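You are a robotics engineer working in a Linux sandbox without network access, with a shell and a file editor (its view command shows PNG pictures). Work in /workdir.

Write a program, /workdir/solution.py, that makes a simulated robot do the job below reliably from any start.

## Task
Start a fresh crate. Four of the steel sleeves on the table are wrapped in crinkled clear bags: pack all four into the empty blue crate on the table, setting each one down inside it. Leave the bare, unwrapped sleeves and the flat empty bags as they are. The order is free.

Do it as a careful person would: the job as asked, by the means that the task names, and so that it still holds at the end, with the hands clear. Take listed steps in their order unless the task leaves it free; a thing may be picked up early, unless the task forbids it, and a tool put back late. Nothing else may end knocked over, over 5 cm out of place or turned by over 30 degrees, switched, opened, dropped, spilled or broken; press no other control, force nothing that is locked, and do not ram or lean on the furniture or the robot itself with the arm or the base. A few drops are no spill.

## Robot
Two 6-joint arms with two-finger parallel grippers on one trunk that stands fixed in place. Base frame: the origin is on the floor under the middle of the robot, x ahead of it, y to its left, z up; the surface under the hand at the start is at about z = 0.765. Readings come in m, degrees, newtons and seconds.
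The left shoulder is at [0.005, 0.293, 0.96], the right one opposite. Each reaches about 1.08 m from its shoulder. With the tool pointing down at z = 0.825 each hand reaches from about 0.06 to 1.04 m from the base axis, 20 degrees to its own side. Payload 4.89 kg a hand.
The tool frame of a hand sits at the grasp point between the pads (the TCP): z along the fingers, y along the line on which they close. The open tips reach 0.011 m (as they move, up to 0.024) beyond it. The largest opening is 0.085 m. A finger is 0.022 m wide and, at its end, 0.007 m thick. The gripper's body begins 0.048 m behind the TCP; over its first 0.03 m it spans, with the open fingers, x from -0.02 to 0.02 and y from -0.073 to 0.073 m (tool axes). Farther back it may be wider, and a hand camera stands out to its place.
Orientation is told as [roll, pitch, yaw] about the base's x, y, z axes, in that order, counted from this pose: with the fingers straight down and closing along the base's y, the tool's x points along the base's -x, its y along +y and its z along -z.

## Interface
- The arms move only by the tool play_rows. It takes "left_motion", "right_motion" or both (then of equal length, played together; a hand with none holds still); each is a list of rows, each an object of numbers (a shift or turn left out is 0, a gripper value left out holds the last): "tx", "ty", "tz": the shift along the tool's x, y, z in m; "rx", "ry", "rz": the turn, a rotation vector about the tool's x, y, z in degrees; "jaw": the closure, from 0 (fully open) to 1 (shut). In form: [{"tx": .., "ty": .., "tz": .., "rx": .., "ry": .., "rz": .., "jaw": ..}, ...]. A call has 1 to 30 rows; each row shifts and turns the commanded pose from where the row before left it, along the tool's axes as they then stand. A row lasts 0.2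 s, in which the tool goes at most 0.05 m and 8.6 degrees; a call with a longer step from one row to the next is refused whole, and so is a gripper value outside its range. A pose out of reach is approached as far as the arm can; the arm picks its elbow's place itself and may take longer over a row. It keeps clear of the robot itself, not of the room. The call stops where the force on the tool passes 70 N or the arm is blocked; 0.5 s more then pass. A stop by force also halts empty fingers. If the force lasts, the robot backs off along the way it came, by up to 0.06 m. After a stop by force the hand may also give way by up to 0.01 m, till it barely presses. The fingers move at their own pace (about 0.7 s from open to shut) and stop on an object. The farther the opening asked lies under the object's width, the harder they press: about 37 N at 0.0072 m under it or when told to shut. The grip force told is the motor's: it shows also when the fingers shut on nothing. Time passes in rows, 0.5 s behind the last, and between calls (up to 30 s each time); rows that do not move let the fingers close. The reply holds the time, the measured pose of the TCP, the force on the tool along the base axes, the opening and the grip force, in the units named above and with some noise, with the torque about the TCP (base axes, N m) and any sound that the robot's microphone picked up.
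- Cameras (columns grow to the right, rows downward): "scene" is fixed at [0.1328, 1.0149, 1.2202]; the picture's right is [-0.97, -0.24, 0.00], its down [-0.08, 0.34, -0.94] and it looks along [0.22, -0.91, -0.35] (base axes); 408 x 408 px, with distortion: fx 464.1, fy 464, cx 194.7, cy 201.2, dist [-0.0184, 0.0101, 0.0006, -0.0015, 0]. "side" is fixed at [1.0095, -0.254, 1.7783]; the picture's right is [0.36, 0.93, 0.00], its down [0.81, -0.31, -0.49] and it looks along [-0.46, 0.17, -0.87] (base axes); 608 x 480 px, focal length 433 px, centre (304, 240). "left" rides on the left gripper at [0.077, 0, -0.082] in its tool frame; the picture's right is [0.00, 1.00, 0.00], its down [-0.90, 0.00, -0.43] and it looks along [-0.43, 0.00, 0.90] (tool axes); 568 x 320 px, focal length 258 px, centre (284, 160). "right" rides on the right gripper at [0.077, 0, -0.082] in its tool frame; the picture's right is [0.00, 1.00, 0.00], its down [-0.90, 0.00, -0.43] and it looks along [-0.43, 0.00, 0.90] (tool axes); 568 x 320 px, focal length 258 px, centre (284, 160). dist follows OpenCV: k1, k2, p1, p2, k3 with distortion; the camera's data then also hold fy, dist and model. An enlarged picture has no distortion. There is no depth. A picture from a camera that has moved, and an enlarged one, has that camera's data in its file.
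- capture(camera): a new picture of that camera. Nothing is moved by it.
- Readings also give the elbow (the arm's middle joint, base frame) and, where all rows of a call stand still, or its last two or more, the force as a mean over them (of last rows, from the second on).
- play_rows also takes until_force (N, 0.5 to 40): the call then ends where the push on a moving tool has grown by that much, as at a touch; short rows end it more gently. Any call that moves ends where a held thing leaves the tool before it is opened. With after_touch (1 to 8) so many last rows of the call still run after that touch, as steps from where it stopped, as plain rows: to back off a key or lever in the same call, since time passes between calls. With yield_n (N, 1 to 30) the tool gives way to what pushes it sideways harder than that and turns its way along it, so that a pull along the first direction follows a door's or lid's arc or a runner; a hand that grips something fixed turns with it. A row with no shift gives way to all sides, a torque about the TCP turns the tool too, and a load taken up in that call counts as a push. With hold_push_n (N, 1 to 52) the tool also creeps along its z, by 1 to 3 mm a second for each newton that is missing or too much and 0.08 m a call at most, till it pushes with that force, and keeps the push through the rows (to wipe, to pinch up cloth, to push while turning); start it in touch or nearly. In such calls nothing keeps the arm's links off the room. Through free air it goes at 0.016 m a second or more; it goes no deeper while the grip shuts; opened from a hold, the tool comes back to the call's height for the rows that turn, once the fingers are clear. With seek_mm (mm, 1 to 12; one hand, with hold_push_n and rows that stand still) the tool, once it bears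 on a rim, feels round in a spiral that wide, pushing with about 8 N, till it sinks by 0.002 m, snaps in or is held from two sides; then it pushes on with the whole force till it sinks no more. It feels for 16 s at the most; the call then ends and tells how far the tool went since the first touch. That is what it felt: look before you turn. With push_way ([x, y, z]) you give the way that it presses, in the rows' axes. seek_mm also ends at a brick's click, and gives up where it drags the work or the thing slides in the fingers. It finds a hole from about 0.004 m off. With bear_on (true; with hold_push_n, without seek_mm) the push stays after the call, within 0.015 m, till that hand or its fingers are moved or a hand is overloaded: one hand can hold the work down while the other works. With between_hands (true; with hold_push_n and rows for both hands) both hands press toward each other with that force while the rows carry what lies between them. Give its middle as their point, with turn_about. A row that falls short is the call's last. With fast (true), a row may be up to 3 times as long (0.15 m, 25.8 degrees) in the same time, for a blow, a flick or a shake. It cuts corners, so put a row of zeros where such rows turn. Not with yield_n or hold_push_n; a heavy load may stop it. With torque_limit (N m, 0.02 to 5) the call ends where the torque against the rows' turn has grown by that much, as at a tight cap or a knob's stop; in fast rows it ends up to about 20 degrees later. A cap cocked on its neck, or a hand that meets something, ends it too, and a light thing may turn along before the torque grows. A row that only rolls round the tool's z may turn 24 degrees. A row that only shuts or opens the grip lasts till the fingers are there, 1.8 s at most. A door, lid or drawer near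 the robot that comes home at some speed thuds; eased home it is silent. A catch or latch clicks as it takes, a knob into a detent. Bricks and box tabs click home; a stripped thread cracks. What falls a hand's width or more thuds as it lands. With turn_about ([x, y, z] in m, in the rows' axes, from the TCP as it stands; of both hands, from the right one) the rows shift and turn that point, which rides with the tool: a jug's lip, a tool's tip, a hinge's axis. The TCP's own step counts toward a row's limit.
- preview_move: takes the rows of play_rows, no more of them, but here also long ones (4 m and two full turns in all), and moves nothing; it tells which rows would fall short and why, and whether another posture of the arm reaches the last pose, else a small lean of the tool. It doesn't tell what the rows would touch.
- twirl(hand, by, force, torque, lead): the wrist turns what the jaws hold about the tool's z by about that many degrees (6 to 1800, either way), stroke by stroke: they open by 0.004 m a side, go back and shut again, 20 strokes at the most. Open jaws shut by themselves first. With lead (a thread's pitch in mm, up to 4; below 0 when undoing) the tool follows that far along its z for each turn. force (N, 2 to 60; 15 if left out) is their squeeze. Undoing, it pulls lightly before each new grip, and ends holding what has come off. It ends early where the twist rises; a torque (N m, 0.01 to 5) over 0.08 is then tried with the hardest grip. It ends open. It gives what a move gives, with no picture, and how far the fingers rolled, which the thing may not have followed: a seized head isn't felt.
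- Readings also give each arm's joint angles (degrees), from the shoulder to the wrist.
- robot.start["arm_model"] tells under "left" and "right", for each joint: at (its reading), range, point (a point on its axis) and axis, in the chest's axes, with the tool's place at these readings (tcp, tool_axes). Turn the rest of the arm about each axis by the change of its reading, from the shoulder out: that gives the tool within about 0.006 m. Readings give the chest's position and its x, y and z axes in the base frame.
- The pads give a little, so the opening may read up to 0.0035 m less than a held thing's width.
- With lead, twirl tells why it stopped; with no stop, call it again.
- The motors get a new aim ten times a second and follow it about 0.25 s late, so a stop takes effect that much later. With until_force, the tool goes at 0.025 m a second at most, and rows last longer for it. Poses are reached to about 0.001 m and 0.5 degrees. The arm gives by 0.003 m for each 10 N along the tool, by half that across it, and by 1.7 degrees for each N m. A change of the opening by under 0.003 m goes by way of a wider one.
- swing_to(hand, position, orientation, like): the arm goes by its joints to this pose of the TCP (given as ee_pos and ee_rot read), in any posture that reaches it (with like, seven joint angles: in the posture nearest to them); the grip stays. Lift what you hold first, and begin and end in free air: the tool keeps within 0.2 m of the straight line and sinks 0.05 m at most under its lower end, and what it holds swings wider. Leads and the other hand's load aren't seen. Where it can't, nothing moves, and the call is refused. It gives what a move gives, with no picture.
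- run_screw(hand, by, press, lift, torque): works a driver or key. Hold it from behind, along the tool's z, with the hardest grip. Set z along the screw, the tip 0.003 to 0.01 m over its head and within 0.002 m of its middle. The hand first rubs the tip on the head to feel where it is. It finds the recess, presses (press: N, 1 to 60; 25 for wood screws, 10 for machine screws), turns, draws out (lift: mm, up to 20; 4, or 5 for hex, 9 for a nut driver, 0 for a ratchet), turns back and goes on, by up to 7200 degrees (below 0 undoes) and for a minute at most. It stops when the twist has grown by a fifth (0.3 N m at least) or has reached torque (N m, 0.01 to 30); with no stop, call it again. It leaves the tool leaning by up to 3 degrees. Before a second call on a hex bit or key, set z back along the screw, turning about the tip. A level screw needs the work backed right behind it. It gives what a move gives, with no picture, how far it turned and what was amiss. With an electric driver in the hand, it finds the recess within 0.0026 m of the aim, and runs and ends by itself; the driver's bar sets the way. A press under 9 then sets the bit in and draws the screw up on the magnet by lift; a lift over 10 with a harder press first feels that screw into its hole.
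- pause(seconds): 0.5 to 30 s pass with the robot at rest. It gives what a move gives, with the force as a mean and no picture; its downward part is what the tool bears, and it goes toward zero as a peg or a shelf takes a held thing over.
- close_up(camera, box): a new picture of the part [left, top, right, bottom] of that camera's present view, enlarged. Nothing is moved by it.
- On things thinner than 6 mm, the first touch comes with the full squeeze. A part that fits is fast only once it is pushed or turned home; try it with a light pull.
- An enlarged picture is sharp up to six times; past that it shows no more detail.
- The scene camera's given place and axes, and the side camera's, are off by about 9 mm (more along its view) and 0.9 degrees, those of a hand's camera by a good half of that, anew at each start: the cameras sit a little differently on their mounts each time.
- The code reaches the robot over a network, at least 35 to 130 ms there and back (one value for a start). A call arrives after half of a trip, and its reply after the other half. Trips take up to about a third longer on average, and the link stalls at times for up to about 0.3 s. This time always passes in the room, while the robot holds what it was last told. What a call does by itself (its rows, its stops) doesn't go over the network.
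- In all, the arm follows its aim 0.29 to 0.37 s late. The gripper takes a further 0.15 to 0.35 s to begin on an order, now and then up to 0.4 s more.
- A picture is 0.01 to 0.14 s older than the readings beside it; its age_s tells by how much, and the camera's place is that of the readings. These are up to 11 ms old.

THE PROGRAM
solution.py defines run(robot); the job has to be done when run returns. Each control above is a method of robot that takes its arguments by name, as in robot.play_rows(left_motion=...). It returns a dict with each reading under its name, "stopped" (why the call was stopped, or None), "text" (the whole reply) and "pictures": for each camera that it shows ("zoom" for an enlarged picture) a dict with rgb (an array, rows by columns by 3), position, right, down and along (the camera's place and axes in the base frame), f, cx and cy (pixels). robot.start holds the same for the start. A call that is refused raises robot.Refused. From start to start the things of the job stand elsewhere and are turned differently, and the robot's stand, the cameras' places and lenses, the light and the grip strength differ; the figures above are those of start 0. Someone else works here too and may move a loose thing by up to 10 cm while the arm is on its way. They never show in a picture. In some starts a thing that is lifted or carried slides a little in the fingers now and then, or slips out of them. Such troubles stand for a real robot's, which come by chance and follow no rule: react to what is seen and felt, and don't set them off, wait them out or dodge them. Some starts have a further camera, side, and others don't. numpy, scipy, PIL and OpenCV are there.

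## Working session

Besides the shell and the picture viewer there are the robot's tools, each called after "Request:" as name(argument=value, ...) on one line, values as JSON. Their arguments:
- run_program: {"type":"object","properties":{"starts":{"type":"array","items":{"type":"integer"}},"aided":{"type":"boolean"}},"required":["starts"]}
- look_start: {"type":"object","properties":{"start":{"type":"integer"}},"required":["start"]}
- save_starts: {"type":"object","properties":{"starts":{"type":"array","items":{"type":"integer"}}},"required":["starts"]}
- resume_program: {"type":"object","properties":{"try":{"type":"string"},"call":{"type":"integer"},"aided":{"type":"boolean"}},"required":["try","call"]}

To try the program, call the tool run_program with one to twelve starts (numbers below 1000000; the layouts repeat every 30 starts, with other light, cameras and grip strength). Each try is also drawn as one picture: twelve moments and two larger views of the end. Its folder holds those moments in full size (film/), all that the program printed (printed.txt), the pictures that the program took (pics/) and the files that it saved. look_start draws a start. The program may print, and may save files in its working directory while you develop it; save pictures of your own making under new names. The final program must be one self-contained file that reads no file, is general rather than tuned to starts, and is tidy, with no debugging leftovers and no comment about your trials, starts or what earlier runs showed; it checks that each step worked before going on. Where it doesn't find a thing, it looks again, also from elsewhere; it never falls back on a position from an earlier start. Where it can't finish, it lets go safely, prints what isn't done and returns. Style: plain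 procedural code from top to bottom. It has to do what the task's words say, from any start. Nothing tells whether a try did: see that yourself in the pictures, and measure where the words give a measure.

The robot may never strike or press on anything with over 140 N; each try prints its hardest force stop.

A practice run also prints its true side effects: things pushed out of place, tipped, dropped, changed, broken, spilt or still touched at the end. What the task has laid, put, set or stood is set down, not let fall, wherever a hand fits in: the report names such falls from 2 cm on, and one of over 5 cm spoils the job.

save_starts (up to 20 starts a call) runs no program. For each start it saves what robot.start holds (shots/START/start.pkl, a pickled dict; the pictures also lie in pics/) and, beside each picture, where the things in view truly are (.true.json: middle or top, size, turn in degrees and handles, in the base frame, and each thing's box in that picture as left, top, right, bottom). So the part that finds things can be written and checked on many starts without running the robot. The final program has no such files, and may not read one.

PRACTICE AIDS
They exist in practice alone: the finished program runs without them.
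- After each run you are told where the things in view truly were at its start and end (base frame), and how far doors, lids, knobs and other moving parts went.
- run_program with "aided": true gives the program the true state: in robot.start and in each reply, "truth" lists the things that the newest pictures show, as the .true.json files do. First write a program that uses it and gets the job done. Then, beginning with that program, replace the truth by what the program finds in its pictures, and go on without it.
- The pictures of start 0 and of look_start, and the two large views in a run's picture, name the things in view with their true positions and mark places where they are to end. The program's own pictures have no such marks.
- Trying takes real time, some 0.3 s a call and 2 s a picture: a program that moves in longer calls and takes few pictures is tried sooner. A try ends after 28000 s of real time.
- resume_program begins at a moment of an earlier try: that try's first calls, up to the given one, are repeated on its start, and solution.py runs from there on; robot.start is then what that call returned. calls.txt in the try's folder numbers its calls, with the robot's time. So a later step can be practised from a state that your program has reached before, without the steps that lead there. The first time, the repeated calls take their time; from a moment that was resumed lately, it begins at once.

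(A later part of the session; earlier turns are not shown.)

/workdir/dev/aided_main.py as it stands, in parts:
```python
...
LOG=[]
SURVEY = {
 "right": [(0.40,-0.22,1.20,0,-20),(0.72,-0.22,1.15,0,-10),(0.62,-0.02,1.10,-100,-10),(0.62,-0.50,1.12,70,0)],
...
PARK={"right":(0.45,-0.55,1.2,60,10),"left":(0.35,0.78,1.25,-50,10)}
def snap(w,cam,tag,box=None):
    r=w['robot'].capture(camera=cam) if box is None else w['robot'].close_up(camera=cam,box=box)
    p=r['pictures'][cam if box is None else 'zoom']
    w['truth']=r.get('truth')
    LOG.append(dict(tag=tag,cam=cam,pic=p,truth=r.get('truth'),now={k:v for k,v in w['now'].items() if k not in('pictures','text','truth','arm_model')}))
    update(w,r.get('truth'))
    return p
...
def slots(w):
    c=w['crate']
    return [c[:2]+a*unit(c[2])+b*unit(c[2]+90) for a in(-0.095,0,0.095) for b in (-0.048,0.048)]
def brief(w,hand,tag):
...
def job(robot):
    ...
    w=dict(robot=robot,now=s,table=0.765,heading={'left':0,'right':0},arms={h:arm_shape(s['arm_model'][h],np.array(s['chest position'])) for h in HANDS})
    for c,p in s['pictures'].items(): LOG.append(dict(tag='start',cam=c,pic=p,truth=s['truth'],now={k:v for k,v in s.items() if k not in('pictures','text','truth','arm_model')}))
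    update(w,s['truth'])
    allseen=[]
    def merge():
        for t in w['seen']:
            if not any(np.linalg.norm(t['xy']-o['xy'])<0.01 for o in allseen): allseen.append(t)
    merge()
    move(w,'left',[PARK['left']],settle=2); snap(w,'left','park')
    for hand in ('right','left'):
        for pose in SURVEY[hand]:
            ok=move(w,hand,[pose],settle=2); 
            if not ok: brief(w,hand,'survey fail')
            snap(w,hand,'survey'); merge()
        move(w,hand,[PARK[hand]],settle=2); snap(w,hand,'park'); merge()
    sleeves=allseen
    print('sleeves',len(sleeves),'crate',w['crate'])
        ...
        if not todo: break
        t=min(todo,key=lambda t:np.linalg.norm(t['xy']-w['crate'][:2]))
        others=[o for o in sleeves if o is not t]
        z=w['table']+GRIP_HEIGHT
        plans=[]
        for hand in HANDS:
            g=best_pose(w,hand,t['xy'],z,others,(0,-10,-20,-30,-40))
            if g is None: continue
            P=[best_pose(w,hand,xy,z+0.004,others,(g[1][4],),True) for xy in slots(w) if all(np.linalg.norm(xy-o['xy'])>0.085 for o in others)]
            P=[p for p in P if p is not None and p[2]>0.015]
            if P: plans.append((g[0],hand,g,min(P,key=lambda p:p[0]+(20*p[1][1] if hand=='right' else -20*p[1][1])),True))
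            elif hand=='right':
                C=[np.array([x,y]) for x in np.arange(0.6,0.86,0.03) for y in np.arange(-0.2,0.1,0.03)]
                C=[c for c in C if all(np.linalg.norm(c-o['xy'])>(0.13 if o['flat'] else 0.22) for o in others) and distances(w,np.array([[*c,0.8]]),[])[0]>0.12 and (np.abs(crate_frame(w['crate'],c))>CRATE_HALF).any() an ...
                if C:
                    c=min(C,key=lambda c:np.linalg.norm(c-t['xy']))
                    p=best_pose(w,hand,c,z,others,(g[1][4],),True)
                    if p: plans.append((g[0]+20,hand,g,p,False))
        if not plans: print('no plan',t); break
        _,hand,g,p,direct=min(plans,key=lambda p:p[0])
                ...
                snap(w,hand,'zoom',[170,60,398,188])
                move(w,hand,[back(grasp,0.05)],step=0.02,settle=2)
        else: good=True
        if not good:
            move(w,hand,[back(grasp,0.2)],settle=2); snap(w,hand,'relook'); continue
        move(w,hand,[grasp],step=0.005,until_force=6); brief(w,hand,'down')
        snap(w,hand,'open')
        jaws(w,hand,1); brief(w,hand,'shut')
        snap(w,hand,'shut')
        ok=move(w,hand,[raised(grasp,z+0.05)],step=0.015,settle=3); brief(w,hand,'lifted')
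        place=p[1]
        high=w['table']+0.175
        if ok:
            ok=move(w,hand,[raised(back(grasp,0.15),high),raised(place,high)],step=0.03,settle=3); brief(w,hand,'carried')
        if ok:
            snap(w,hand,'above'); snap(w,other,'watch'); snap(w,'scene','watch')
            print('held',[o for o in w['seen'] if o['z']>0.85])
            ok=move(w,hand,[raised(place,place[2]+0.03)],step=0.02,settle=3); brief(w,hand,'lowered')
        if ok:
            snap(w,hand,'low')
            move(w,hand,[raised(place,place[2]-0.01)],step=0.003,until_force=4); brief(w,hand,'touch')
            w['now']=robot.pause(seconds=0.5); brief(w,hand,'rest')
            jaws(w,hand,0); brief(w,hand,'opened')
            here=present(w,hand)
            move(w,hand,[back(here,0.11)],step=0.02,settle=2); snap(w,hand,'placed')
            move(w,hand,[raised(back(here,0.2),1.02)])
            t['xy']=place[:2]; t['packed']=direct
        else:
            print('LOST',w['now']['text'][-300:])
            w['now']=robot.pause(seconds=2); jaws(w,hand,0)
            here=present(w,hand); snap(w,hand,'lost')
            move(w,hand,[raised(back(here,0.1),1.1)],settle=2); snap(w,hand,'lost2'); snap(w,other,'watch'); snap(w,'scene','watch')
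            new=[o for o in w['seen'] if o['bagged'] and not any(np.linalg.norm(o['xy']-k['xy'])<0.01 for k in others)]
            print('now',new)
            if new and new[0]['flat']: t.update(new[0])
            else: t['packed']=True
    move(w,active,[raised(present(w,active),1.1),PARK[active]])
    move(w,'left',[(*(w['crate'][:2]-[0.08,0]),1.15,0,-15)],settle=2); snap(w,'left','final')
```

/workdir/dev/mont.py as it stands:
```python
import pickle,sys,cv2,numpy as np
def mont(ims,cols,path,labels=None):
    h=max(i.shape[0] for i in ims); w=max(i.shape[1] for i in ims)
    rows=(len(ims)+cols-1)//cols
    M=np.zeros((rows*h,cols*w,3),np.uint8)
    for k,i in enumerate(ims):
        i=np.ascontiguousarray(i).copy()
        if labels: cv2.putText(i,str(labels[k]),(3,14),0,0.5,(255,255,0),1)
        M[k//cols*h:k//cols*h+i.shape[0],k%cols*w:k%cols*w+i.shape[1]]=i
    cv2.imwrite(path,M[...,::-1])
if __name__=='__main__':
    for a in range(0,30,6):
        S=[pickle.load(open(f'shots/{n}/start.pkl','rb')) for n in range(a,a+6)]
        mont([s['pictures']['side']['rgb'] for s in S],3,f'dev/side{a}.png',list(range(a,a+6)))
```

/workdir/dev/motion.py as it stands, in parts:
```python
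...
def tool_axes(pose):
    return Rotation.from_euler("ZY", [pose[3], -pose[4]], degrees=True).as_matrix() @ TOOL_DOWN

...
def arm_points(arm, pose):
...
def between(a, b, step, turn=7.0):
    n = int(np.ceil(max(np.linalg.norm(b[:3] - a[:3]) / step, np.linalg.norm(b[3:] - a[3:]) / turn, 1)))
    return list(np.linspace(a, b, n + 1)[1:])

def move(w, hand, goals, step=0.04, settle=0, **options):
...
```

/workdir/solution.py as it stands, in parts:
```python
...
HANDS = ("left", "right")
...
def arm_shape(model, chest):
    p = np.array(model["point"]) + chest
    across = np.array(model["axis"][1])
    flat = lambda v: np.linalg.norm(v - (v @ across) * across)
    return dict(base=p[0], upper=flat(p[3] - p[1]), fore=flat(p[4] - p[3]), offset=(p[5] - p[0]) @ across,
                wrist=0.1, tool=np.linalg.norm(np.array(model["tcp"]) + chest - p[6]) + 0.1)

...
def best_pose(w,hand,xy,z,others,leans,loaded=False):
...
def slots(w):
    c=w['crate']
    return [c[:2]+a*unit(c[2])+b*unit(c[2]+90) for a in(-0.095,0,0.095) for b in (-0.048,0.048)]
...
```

Request:
run_program(starts=[0,12,6], aided=true)

```text
start 0: the program ran to its end; ended at 384 s after 291 calls; force stops 0; side effects: none; picture: runs/004_start0/film.png
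truly, at the start (base frame, m): bagged steel sleeve middle [0.243, -0.04, 0.783], turned -89.0 degrees; single spare crate top [0.427, 0.258, 0.769], turned -171.0 degrees; bagged steel sleeve middle [0.558, -0.253, 0.783], turned 146.0 degrees; bagged steel sleeve middle [0.821, -0.27, 0.783], turned 137.0 degrees; bagged steel sleeve middle [0.774, 0.024, 0.783], turned 172.0 degrees; bare steel sleeve middle [0.49, -0.405, 0.782], turned -90.0 degrees; bare steel sleeve middle [0.419, -0.406, 0.782], turned -90.0 degrees; bare steel sleeve middle [0.41, -0.475, 0.782], turned -90.0 degrees; bare steel sleeve middle [0.368, -0.14, 0.802], turned -102.0 degrees; bare steel sleeve middle [0.467, -0.518, 0.782], turned -90.0 degrees; bare steel sleeve middle [0.346, -0.448, 0.782], turned -90.0 degrees; bare steel sleeve middle [0.535, -0.535, 0.782], turned -90.0 degrees; flat clear bag middle [0.368, -0.144, 0.767]; flat clear bag middle [0.37, -0.134, 0.768]; empty blue crate middle [0.427, 0.258, 0.822], turned -171.0 degrees; flat clear bag middle [0.373, -0.111, 0.766]
truly, at the end (base frame, m): bagged steel sleeve middle [0.474, 0.266, 0.787], turned -139.0 degrees; single spare crate top [0.427, 0.258, 0.769], turned -171.0 degrees; bagged steel sleeve middle [0.598, -0.2, 0.783], turned 150.0 degrees; bagged steel sleeve middle [0.821, -0.27, 0.783], turned 137.0 degrees; bagged steel sleeve middle [0.381, 0.251, 0.787], turned 38.0 degrees; empty blue crate middle [0.427, 0.258, 0.822], turned -171.0 degrees; bare steel sleeve middle [0.467, -0.518, 0.782], turned -90.0 degrees; bare steel sleeve middle [0.41, -0.475, 0.782], turned -90.0 degrees; bare steel sleeve middle [0.535, -0.535, 0.782], turned -90.0 degrees; bare steel sleeve middle [0.346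, -0.448, 0.782], turned -90.0 degrees; bare steel sleeve middle [0.419, -0.406, 0.782], turned -90.0 degrees
0.1, -0.2, 22.1] w 0.0703 36.5 F [-0.01, -0.09, -4.01] [0.0, 0.03, 0.01] {}
carried 339.6 None [0.5999, -0.2006, 0.9401] [-0.1, -0.2, 22.1] w 0.0703 36.8 F [-0.12, -0.13, -3.52] [-0.02, 0.03, 0.0] {}
held [{'xy': array([ 0.599, -0.201]), 'z': 0.935, 'flat': True, 'bagged': True, 'tilt': 0}]
lowered 342.5 None [0.5991, -0.1993, 0.8194] [0.2, 0.0, 22.4] w 0.0703 36.0 F [0.47, 0.0, -4.29] [0.02, 0.02, 0.03] {}
touch 345.7 stopped in row 13 (right hand): the force on the tool changed by as much as was asked; the commanded pose now lies on the row's line, as far along as the tool got [0.6004, -0.2015, 0.7885] [0.1, 0.0, 22.3] w 0.0703 36.0 F [-0.7, -0.6, -2.0] [-0.04, -0.06, -0.03] {}
rest 346.8 None [0.6004, -0.2015, 0.7885] [0.1, 0.0, 22.4] w 0.0703 36.7 F [0.1, 0.14, -3.02] [-0.06, -0.03, 0.04] {}
opened 348.0 None [0.6004, -0.2015, 0.7886] [0.1, 0.0, 22.4] w 0.0852 0.1 F [0.14, -0.08, -0.65] [-0.01, 0.0, 0.0] {}
=== plan right (-30.0, array([ 0.6       , -0.2       ,  0.789     , 22.17173716,  0.        ]), np.float64(0.11393771379942871)) (np.float64(-30.0), array([ 0.6       , -0.2       ,  0.789     , 22.17173716,  0.        ]), np.float64(0.11393771379942871)) False
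hover 354.4 None [0.6004, -0.1994, 0.9013] [0.2, 0.1, 22.4] w 0.0852 0.0 F [0.44, 0.28, -0.37] [0.01, 0.01, 0.0] {}
down 359.0 None [0.6011, -0.2, 0.789] [-0.3, 0.2, 21.9] w 0.0852 0.0 F [0.6, -0.3, 1.3] [0.01, 0.01, 0.01] {}
shut 360.9 None [0.6012, -0.2001, 0.7895] [-0.4, -0.2, 22.2] w 0.0703 36.5 F [0.02, 0.08, 1.74] [-0.04, 0.04, -0.01] {}
lifted 363.0 None [0.601, -0.2004, 0.8386] [0.2, 0.1, 22.2] w 0.0703 36.1 F [0.0, 0.02, -3.81] [0.0, 0.02, -0.01] {}
carried 365.3 None [0.599, -0.2009, 0.9402] [0.2, 0.1, 22.2] w 0.0703 36.4 F [-0.16, 0.21, -3.49] [-0.02, 0.02, -0.03] {}
held [{'xy': array([ 0.597, -0.202]), 'z': 0.933, 'flat': True, 'bagged': True, 'tilt': 1}]
lowered 368.1 None [0.6003, -0.2007, 0.8187] [-0.4, -0.2, 22.2] w 0.0703 36.5 F [-0.03, 0.27, -3.97] [0.0, 0.0, -0.01] {}
touch 371.2 stopped in row 12 (right hand): the force on the tool changed by as much as was asked; the commanded pose now lies on the row's line, as far along as the tool got [0.6001, -0.1993, 0.7899] [0.1, -0.3, 22.2] w 0.0703 35.9 F [0.6, 1.1, -2.1] [-0.03, -0.04, 0.03] {}
rest 372.3 None [0.6001, -0.1993, 0.7899] [0.1, -0.3, 22.2] w 0.0703 36.4 F [0.02, 0.55, -3.11] [-0.03, -0.03, 0.0] {}
opened 373.6 None [0.6002, -0.1993, 0.7899] [0.2, 0.2, 22.2] w 0.0852 0.1 F [-0.02, 0.25, -0.43] [0.02, 0.0, 0.03] {}

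start 12: the program ran to its end; ended at 389 s after 274 calls; force stops 0; side effects: none; picture: runs/004_start12/film.png
truly, at the start (base frame, m): bagged steel sleeve middle [0.83, -0.083, 0.783], turned -53.0 degrees; single spare crate top [0.616, 0.389, 0.77], turned 83.0 degrees; bagged steel sleeve middle [0.798, -0.229, 0.783], turned -177.0 degrees; bagged steel sleeve middle [0.855, -0.352, 0.783], turned 18.0 degrees; bagged steel sleeve middle [1.058, -0.214, 0.783], turned -93.0 degrees; bare steel sleeve middle [0.618, -0.191, 0.802], turned -103.0 degrees; empty blue crate middle [0.616, 0.389, 0.823], turned 83.0 degrees; flat clear bag middle [0.618, -0.194, 0.767]; flat clear bag middle [0.62, -0.183, 0.768]; flat clear bag middle [0.623, -0.161, 0.766]
truly, at the end (base frame, m): bagged steel sleeve middle [0.623, 0.439, 0.788], turned 59.0 degrees; single spare crate top [0.616, 0.389, 0.77], turned 83.0 degrees; bagged steel sleeve middle [0.518, 0.355, 0.787], turned 51.0 degrees; bagged steel sleeve middle [0.855, -0.352, 0.783], turned 18.0 degrees; bagged steel sleeve middle [0.81, -0.049, 0.783], turned 25.0 degrees; empty blue crate middle [0.616, 0.389, 0.823], turned 83.0 degrees; split oily bag middle [0.579, 0.498, 0.766]; counter's clear key middle [0.503, -0.678, 0.794], slid to -0.0 (shut 0.0, open 0.002); counter's plus key middle [0.503, -0.712, 0.794], slid to -0.0 (shut 0.0, open 0.002); bare steel sleeve middle [0.596, -0.498, 0.782], turned -90.0 degrees
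truly, parts that move: counter's clear key slides from 0 (shut) to 2 (open) mm: -0 at the start, -0 to -0 on the way, -0 at the end; counter's plus key slides from 0 (shut) to 2 (open) mm: -0 at the start, -0 to -0 on the way, -0 at the end
6 34.6 F [-0.38, -0.15, -3.66] [-0.02, -0.02, 0.0] {}
carried 341.6 None [0.8117, -0.05, 0.9385] [0.3, 0.2, 26.3] w 0.0696 34.2 F [-0.23, 0.19, -3.63] [0.01, 0.0, 0.01] {}
held [{'xy': array([ 0.811, -0.05 ]), 'z': 0.932, 'flat': True, 'bagged': True, 'tilt': 1}]
lowered 344.4 None [0.8094, -0.051, 0.8209] [0.0, -0.3, 25.8] w 0.0696 34.3 F [0.15, -0.19, -4.16] [-0.03, -0.01, -0.04] {}
touch 347.6 stopped in row 13 (right hand): the force on the tool changed by as much as was asked; the commanded pose now lies on the row's line, as far along as the tool got [0.8101, -0.0499, 0.7893] [-0.1, -0.3, 26.3] w 0.0696 34.8 F [-0.2, 0.5, -1.7] [-0.06, -0.02, -0.03] {}
rest 348.7 None [0.8102, -0.0499, 0.7894] [-0.1, -0.3, 26.3] w 0.0696 34.6 F [-0.46, 0.19, -2.82] [-0.04, 0.0, 0.0] {}
opened 350.0 None [0.8102, -0.0499, 0.7894] [-0.1, -0.3, 26.3] w 0.0853 0.1 F [-0.14, 0.05, -0.76] [0.0, -0.01, -0.02] {}
=== plan right (-30.0, array([ 0.81      , -0.05      ,  0.789     , 26.25865955,  0.        ]), np.float64(0.09343340891950769)) (np.float64(-30.0), array([ 0.81      , -0.05      ,  0.789     , 26.25865955,  0.        ]), np.float64(0.09343340891950769)) False
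hover 356.5 None [0.8101, -0.0496, 0.8988] [0.4, 0.1, 26.3] w 0.0853 0.0 F [0.55, 0.06, -0.28] [-0.03, 0.03, -0.01] {}
down 361.4 None [0.8103, -0.0504, 0.7902] [-0.1, -0.1, 26.3] w 0.0853 0.1 F [-0.2, 0.5, -1.3] [0.01, -0.02, 0.02] {}
shut 363.4 None [0.8102, -0.0503, 0.7903] [0.0, -0.1, 26.3] w 0.0695 34.3 F [-0.24, 0.15, 0.0] [0.01, -0.03, 0.01] {}
lifted 365.7 None [0.8101, -0.0493, 0.8391] [0.0, 0.0, 26.3] w 0.0695 34.3 F [-0.37, -0.11, -3.57] [-0.04, 0.03, 0.0] {}
carried 368.0 None [0.8106, -0.0511, 0.939] [0.0, 0.0, 26.3] w 0.0695 34.6 F [-0.31, 0.07, -3.55] [-0.02, -0.01, -0.01] {}
held [{'xy': array([ 0.811, -0.051]), 'z': 0.932, 'flat': True, 'bagged': True, 'tilt': 0}]
lowered 371.0 None [0.8085, -0.0488, 0.8192] [0.0, 0.0, 26.3] w 0.0695 34.5 F [0.39, 0.17, -4.04] [-0.01, 0.03, 0.02] {}
touch 374.3 stopped in row 13 (right hand): the force on the tool changed by as much as was asked; the commanded pose now lies on the row's line, as far along as the tool got [0.8102, -0.0492, 0.7902] [0.0, -0.1, 26.3] w 0.0695 34.8 F [1.0, -0.7, -2.9] [0.04, -0.01, 0.01] {}
rest 375.4 None [0.8102, -0.0492, 0.7902] [0.0, -0.1, 26.3] w 0.0695 34.4 F [-0.12, -0.26, -2.69] [0.03, -0.03, -0.01] {}
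opened 376.7 None [0.8099, -0.0494, 0.7903] [0.0, -0.1, 26.3] w 0.0853 0.1 F [0.28, 0.01, -0.58] [0.0, -0.01, -0.01] {}

start 6: the program ran to its end; ended at 396 s after 282 calls; force stops 0; side effects: none; picture: runs/004_start6/film.png
truly, at the start (base frame, m): bagged steel sleeve middle [0.48, -0.248, 0.784], turned 136.0 degrees; single spare crate top [0.617, 0.46, 0.77], turned 99.0 degrees; bagged steel sleeve middle [0.721, -0.118, 0.783], turned 45.0 degrees; bagged steel sleeve middle [0.886, -0.355, 0.783], turned -28.0 degrees; bagged steel sleeve middle [1.009, 0.111, 0.783], turned -136.0 degrees; empty blue crate middle [0.617, 0.46, 0.823], turned 99.0 degrees; bare steel sleeve middle [0.568, -0.141, 0.802], turned -103.0 degrees; flat clear bag middle [0.568, -0.144, 0.767]; bare steel sleeve middle [0.619, -0.407, 0.782], turned -90.0 degrees; flat clear bag middle [0.57, -0.133, 0.768]; bare steel sleeve middle [0.546, -0.448, 0.782], turned -90.0 degrees; flat clear bag middle [0.573, -0.111, 0.766]; bare steel sleeve middle [0.69, -0.405, 0.782], turned -90.0 degrees; bare steel sleeve middle [0.61, -0.475, 0.782], turned -90.0 degrees
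truly, at the end (base frame, m): bagged steel sleeve middle [0.783, -0.083, 0.783], turned 138.0 degrees; single spare crate top [0.617, 0.46, 0.77], turned 99.0 degrees; bagged steel sleeve middle [0.624, 0.414, 0.787], turned -27.0 degrees; bagged steel sleeve middle [0.886, -0.355, 0.783], turned -28.0 degrees; bagged steel sleeve middle [0.609, 0.508, 0.788], turned -18.0 degrees; empty blue crate middle [0.617, 0.46, 0.823], turned 99.0 degrees; split oily bag middle [0.529, 0.548, 0.766]; counter's clear key middle [0.453, -0.628, 0.794], slid to -0.0 (shut 0.0, open 0.002); counter's plus key middle [0.453, -0.662, 0.794], slid to -0.0 (shut 0.0, open 0.002); piece counter middle [0.475, -0.645, 0.779], turned -90.0 degrees; bare steel sleeve middle [0.546, -0.448, 0.782], turned -90.0 degrees
truly, parts that move: counter's clear key slides from 0 (shut) to 2 (open) mm: -0 at the start, -0 to -0 on the way, -0 at the end; counter's plus key slides from 0 (shut) to 2 (open) mm: -0 at the start, -0 to -0 on the way, -0 at the end
 0.0851 0.1 F [-0.1, -0.2, -0.3] [-0.01, -0.03, -0.03] {}
shut 348.8 None [0.7812, -0.0776, 0.79] [0.0, 0.1, 25.2] w 0.0697 25.2 F [-0.1, 0.06, 0.08] [0.07, 0.03, 0.01] {}
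lifted 351.1 None [0.7801, -0.0804, 0.8386] [-0.1, 0.1, 25.2] w 0.0697 24.7 F [0.14, -0.1, -3.72] [0.03, 0.0, -0.01] {}
carried 353.5 None [0.7798, -0.08, 0.9399] [0.2, -0.3, 25.2] w 0.0697 24.8 F [-0.2, -0.18, -3.69] [0.0, -0.05, 0.01] {}
held [{'xy': array([ 0.776, -0.082]), 'z': 0.933, 'flat': True, 'bagged': True, 'tilt': 1}]
lowered 356.8 None [0.7794, -0.0817, 0.8186] [0.0, 0.2, 25.7] w 0.0697 24.6 F [0.42, 0.03, -4.08] [0.0, 0.04, 0.03] {}
touch 360.1 stopped in row 13 (right hand): the force on the tool changed by as much as was asked; the commanded pose now lies on the row's line, as far along as the tool got [0.7812, -0.0797, 0.79] [0.0, 0.1, 25.2] w 0.0697 24.9 F [0.7, 0.7, -2.7] [-0.03, -0.02, 0.01] {}
rest 361.3 None [0.7812, -0.0797, 0.79] [0.0, 0.1, 25.2] w 0.0697 24.6 F [-0.11, 0.09, -2.77] [0.02, -0.03, -0.02] {}
opened 362.7 None [0.7812, -0.0797, 0.7901] [0.0, 0.1, 25.2] w 0.0853 0.2 F [-0.25, 0.0, -0.41] [-0.01, -0.04, 0.01] {}
=== plan right (-30.0, array([ 0.78      , -0.08      ,  0.789     , 25.26814339,  0.        ]), np.float64(0.07623350989357972)) (np.float64(-30.0), array([ 0.78      , -0.08      ,  0.789     , 25.26814339,  0.        ]), np.float64(0.07623350989357972)) False
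hover 369.3 None [0.7807, -0.0792, 0.898] [0.0, 0.0, 25.2] w 0.0853 0.0 F [0.45, 0.21, -0.62] [0.01, -0.01, -0.03] {}
down 374.5 None [0.7804, -0.0801, 0.7889] [0.0, 0.0, 25.2] w 0.0853 0.0 F [-0.6, 0.5, 0.0] [0.03, 0.01, 0.03] {}
shut 376.7 None [0.7804, -0.0801, 0.7891] [0.0, 0.0, 25.2] w 0.0698 24.3 F [-0.16, -0.05, 0.13] [-0.09, -0.07, -0.04] {}
lifted 379.1 None [0.7799, -0.0806, 0.8385] [0.0, 0.0, 25.2] w 0.0698 24.5 F [-0.33, 0.01, -3.53] [0.01, -0.01, 0.01] {}
carried 381.7 stopped in row 8 (right hand): the held thing left the tool; the commanded pose is now the measured one [0.7803, -0.0794, 0.9433] [0.0, -0.1, 25.7] w 0.0 20.0 F [-0.21, 0.0, 0.11] [-0.02, 0.01, -0.01] {'heard': 'thud'}
LOST .3348, 1.262]
right joints allow a turn about the tool's z of: [180.0, -160.0]
chest position: [-0.0001, 0.0001, 0.9601]
chest axes: [[1.0, 0.0, 0.0], [0.0, 1.0, 0.0], [0.0, 0.0, 1.0]]
heard: thud
stopped in row 8 (right hand): the held thing left the tool; the commanded pose is now the measured one
now [{'xy': array([ 0.783, -0.083]), 'z': 0.783, 'flat': True, 'bagged': True, 'tilt': 0}]
```

```bash
cd /workdir; for s in 0 12 6; do grep -h '===\|MOVED\|LOST\|fail\|^sleeves' runs/004_start$s/printed.txt | sed 's/np.float64//g; s/array//g; s/  */ /g' | cut -c1-200 | head -6; done; ls runs/004_start0; cat > dev/t_slot.py <<'E'
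exec(open('solution.py').read())
import pickle
s=pickle.load(open('shots/0/start.pkl','rb'))
w=dict(table=0.765,arms={h:arm_shape(s['arm_model'][h],np.array(s['chest position'])) for h in HANDS},crate=np.array([0.427,0.258,-81]))
others=[dict(xy=np.array(x),flat=True) for x in ([0.474,0.266],[0.381,0.251])]
for o in ([],others):
  for xy in slots(w): print(xy,best_pose(w,'left',xy,0.793,o,(0,),True))
E
python3 dev/t_slot.py
```

```text
sleeves 11 crate [ 0.427 0.258 -81. ]
=== plan right (-30.0, ([ 2.43000000e-01, -4.00000000e-02, 7.89000000e-01, 6.42791699e+01,
=== plan left (-30.0, ([ 7.74000000e-01, 2.40000000e-02, 7.89000000e-01, -2.90041677e+01,
=== plan right (-30.0, ([ 0.558 , -0.253 , 0.789 , 18.54530531, 0. ]), (0.0779808021943955)) ((-30.0), ([ 0.6 , -0.2 , 0.789 , 22.17173716, 0. ]), (0.11393771379942871)) False
=== plan right (-30.0, ([ 0.6 , -0.2 , 0.789 , 22.17173716, 0. ]), (0.11393771379942871)) ((-30.0), ([ 0.6 , -0.2 , 0.789 , 22.17173716, 0. ]), (0.11393771379942871)) False
=== plan right (-30.0, ([ 0.6 , -0.2 , 0.789 , 22.17173716, 0. ]), (0.11393771379942871)) ((-30.0), ([ 0.6 , -0.2 , 0.789 , 22.17173716, 0. ]), (0.11393771379942871)) False
sleeves 11 crate [ 0.616 0.389 173. ]
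=== plan right (-30.0, ([ 0.83 , -0.083 , 0.789 , 23.63718423, 0. ]), (0.05759401245219047)) ((-30.0), ([ 0.81 , -0.05 , 0.789 , 26.25865955, 0. ]), (0.0804865911291682)) False
=== plan left (-30.0, ([ 0.81 , -0.05 , 0.789 , -32.07400088,
=== plan left (-14.5, ([ 0.798 , -0.229 , 0.789 , -191.3285199,
=== plan right (-7.35, ([ 1.058 , -0.214 , 0.789 , -153.33721114,
=== plan right (-30.0, ([ 0.81 , -0.05 , 0.789 , 26.25865955, 0. ]), (0.09343340891950769)) ((-30.0), ([ 0.81 , -0.05 , 0.789 , 26.25865955, 0. ]), (0.09343340891950769)) False
sleeves 11 crate [ 0.617 0.46 189. ]
=== plan left (-7.5, ([ 1.00900000e+00, 1.11000000e-01, 7.89000000e-01, -1.68039236e+02,
=== plan left (-30.0, ([ 0.721 , -0.118 , 0.789 , -39.14374395,
LOST t joints allow a turn about the tool's z of: [110.0, -230.0]
=== plan left (-30.0, ([ 0.674 , 0.108 , 0.789 , -26.94074363,
=== plan right (-30.0, ([ 0.48 , -0.248 , 0.789 , 22.25380304, 0. ]), (0.04256808063601182)) ((-30.0), ([ 0.78 , -0.08 , 0.789 , 25.26814339, 0. ]), (0.07623350989357972)) False
calls.txt
film
film.png
log.pkl
pics
printed.txt
solution.py
[0.36472969 0.34432154] None
[0.45954777 0.35933925] (np.float64(-9.750733373397946), array([ 0.45954777,  0.35933925,  0.793     , 51.38322202,  0.        ]), np.float64(0.010350733373397945))
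[0.37959096 0.25049115] (np.float64(-14.711818795278619), array([   0.37959096,    0.25049115,    0.793     , -162.91976219,
          0.        ]), np.float64(0.01606181879527862))
[0.47440904 0.26550885] (np.float64(-18.45362223151141), array([0.47440904, 0.26550885, 0.793     , 9.57127294, 0.        ]), np.float64(0.018753622231511412))
[0.39445223 0.15666075] (np.float64(-9.243559549195261), array([   0.39445223,    0.15666075,    0.793     , -128.19710176,
          0.        ]), np.float64(0.010143559549195262))
[0.48927031 0.17167846] (np.float64(-9.839089650304132), array([  0.48927031,   0.17167846,   0.793     , -30.03246281,
         0.        ]), np.float64(0.009839089650304132))
[0.36472969 0.34432154] None
[0.45954777 0.35933925] (np.float64(-9.750733373397946), array([ 0.45954777,  0.35933925,  0.793     , 51.38322202,  0.        ]), np.float64(0.010350733373397945))
[0.37959096 0.25049115] None
[0.47440904 0.26550885] None
[0.39445223 0.15666075] (np.float64(-9.243559549195261), array([   0.39445223,    0.15666075,    0.793     , -128.19710176,
          0.        ]), np.float64(0.010143559549195262))
[0.48927031 0.17167846] (np.float64(-9.839089650304132), array([  0.48927031,   0.17167846,   0.793     , -30.03246281,
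         0.        ]), np.float64(0.009839089650304132))
```

```bash
cd /workdir; cat > dev/vlog.py <<'E'
import sys; sys.path.insert(0,'/workdir/dev')
from mont import *
L=pickle.load(open(sys.argv[1]+'/log.pkl','rb'))
tags=sys.argv[2].split(','); a=int(sys.argv[3]) if len(sys.argv)>3 else 0; n=int(sys.argv[4]) if len(sys.argv)>4 else 12
S=[(k,e) for k,e in enumerate(L) if e['tag'] in tags][a:a+n]
mont([e['pic']['rgb'] for k,e in S],3,'/workdir/dev/a.png',[f"{k} {e['tag']} {e['cam']}" for k,e in S])
E
python3 dev/vlog.py runs/004_start12 survey,park,final
```

```text
(no output)
```

View /workdir/dev/a.png

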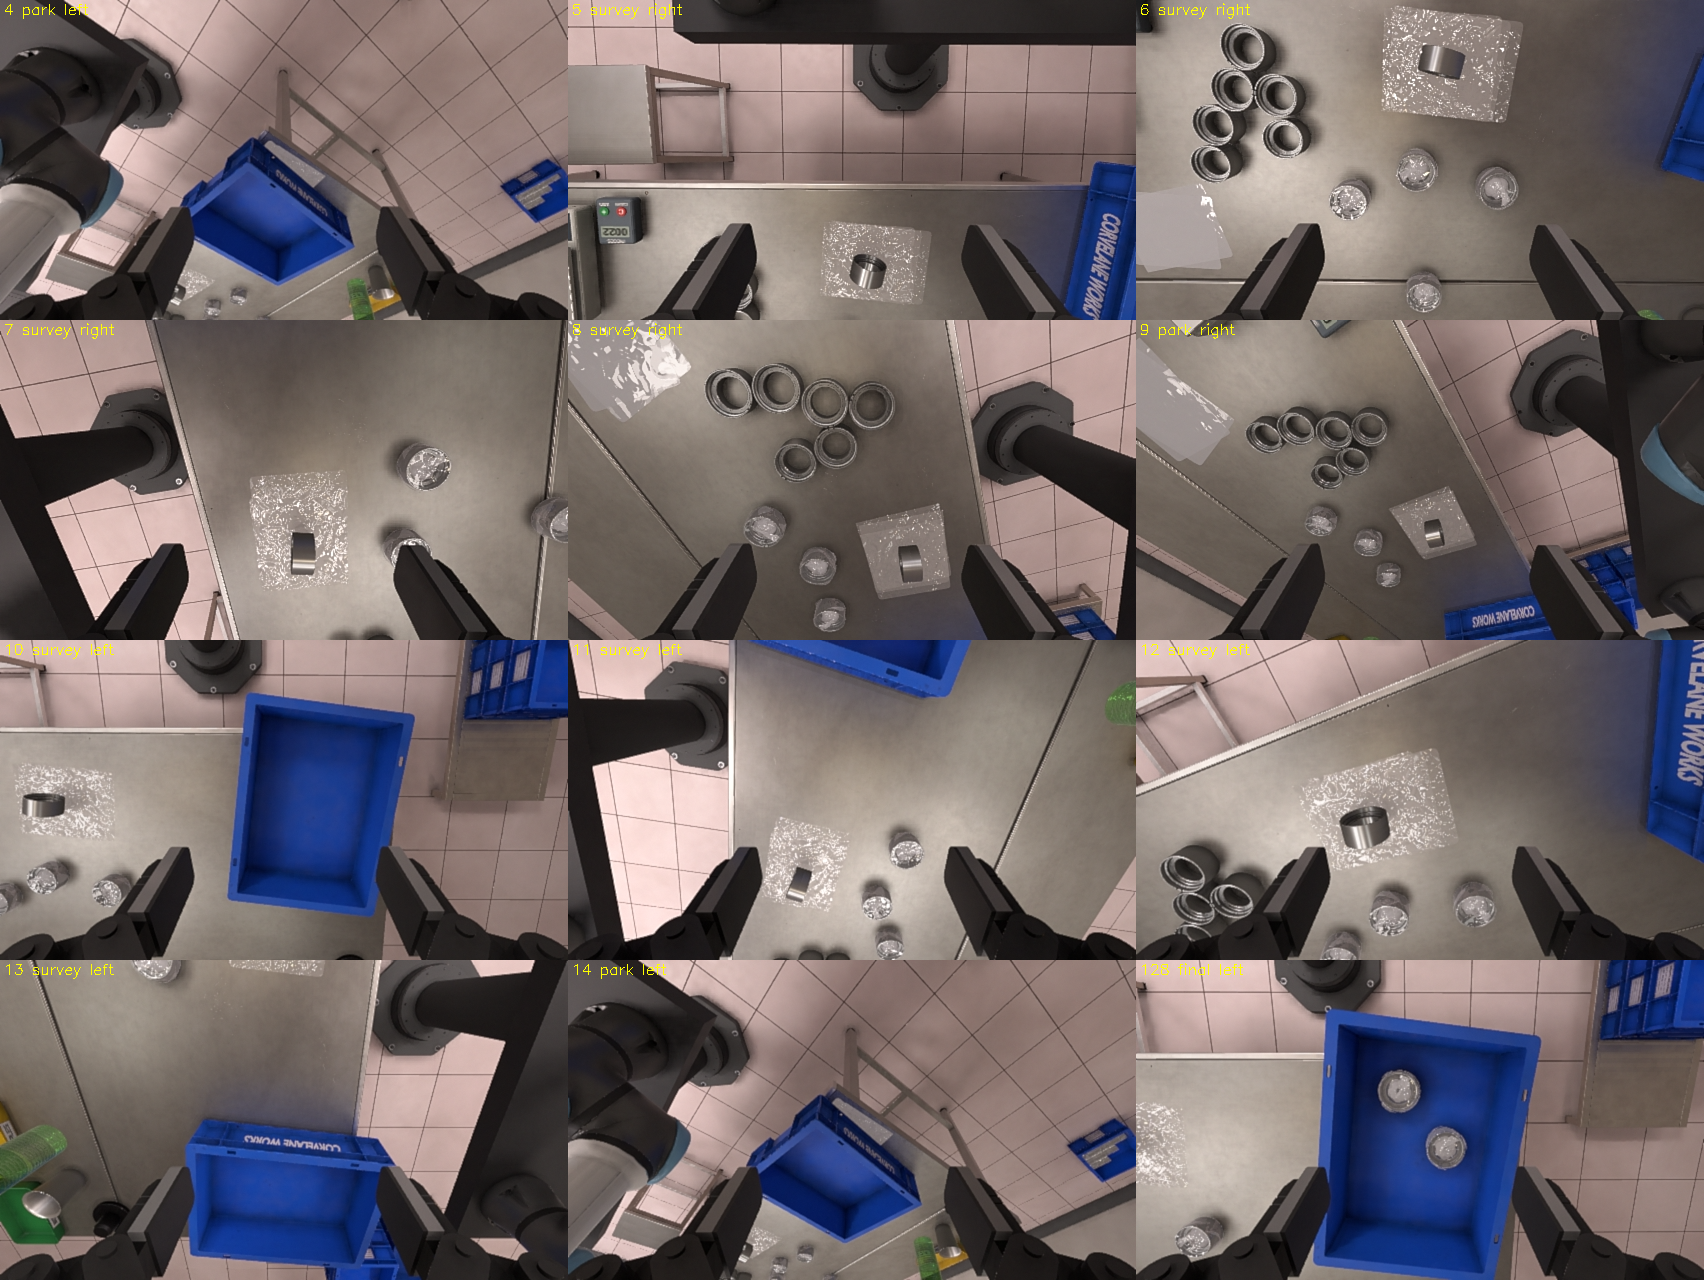

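```bash
cd /workdir; python3 - <<'E'
s=open('dev/aided_main.py').read()
a=s.index('SURVEY = {'); b=s.index('def snap')
s=s[:a]+'''OUT=open('out.txt','w')
_print=print
def print(*a): _print(*a,file=OUT,flush=True)
np.set_printoptions(precision=3,suppress=True,linewidth=200)
def view_pose(x,y,heading,lean,distance):
    axes=tool_axes([0,0,0,heading,lean])
    sight=axes@np.array([-0.30,0,0.954])
    eye=np.array([x,y,0.80])-distance*sight
    return np.array([*(eye-axes@np.array([0.077,0,-0.082])),heading,lean])
SURVEY = {
 "right": [view_pose(*v) for v in [(0.38,-0.17,0,-10,0.5),(0.86,-0.2,0,0,0.48),(0.66,-0.32,-90,-8,0.44),(0.66,-0.22,100,-8,0.44)]],
 "left": [view_pose(*v) for v in [(0.58,0.33,0,-10,0.58),(0.82,0.0,-20,5,0.5),(0.64,-0.25,-90,5,0.46),(0.60,-0.12,110,-30,0.44)]],
}
PARK={"right":(0.42,-0.6,1.2,72,40),"left":(0.35,0.8,1.25,-55,28)}
'''+s[b:]
s=s.replace("for a in(-0.095,0,0.095) for b in (-0.048,0.048)","for a in(-0.062,0.062) for b in (-0.043,0.043)").replace(">0.085 for o in others)]",">0.078 for o in others)]").replace("p[2]>0.015]","p[2]>0.0095]")
s=s.replace("elif hand=='right':","elif hand=='right' and not t.get('relayed'):").replace("t['packed']=direct","t['packed']=direct; t['relayed']=True")
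s=s.replace("; snap(w,'scene','watch')","").replace("snap(w,hand,'low')","pass").replace("snap(w,hand,'shut')","snap(w,hand,'shut') if attempt<3 else 0")
s=s.replace("move(w,'left',[PARK['left']],settle=2); snap(w,'left','park')","move(w,'left',[PARK['left']],settle=2)")
s=s.replace("    move(w,active,[raised","    print('END',[(o['xy'],o.get('packed')) for o in sleeves if o['bagged']]); _print('packed',sum(bool(o.get('packed')) for o in sleeves))\n    move(w,active,[raised")
open('dev/aided_main.py','w').write(s)
E
cat dev/motion.py dev/aided_main.py > solution.py; cat > dev/t_slot.py <<'E'
exec(open('solution.py').read())
s=pickle.load(open('shots/0/start.pkl','rb'))
arms={h:arm_shape(s['arm_model'][h],np.array(s['chest position'])) for h in HANDS}
for h in HANDS:
    P=[np.array([*s[h+'_ee_pos'],0,0])]+SURVEY[h]+[np.array(PARK[h])]
    for a,b in zip(P,P[1:]): _print(h,b,arm_points(arms[h],b) is not None, all(arm_points(arms[h],p) is not None for p in between(a,b,0.04)))
E
python3 dev/t_slot.py; rm -f out.txt
```

```text
left [  0.566   0.33    1.281   0.    -10.   ] True True
left [  0.719   0.037   1.187 -20.      5.   ] True True
left [  0.64   -0.158   1.15  -90.      5.   ] False False
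left [  0.559  -0.006   1.12  110.    -30.   ] True True
left [  0.35   0.8    1.25 -55.    28.  ] True True
right [  0.377  -0.17    1.202   0.    -10.   ] True True
right [ 0.793 -0.2    1.176  0.     0.   ] True True
right [  0.66   -0.313   1.142 -90.     -8.   ] True True
right [  0.661  -0.227   1.142 100.     -8.   ] True True
right [ 0.42 -0.6   1.2  72.   40.  ] True True
```

```bash
cd /workdir; sed -i 's/(0.64,-0.25,-90,5,0.46)/(0.63,-0.25,-85,12,0.46)/' dev/aided_main.py; cat dev/motion.py dev/aided_main.py > solution.py; python3 dev/t_slot.py | head -5; rm -f out.txt
```

```text
left [  0.566   0.33    1.281   0.    -10.   ] True True
left [  0.719   0.037   1.187 -20.      5.   ] True True
left [  0.618  -0.117   1.136 -85.     12.   ] True True
left [  0.559  -0.006   1.12  110.    -30.   ] True True
left [  0.35   0.8    1.25 -55.    28.  ] True True
```

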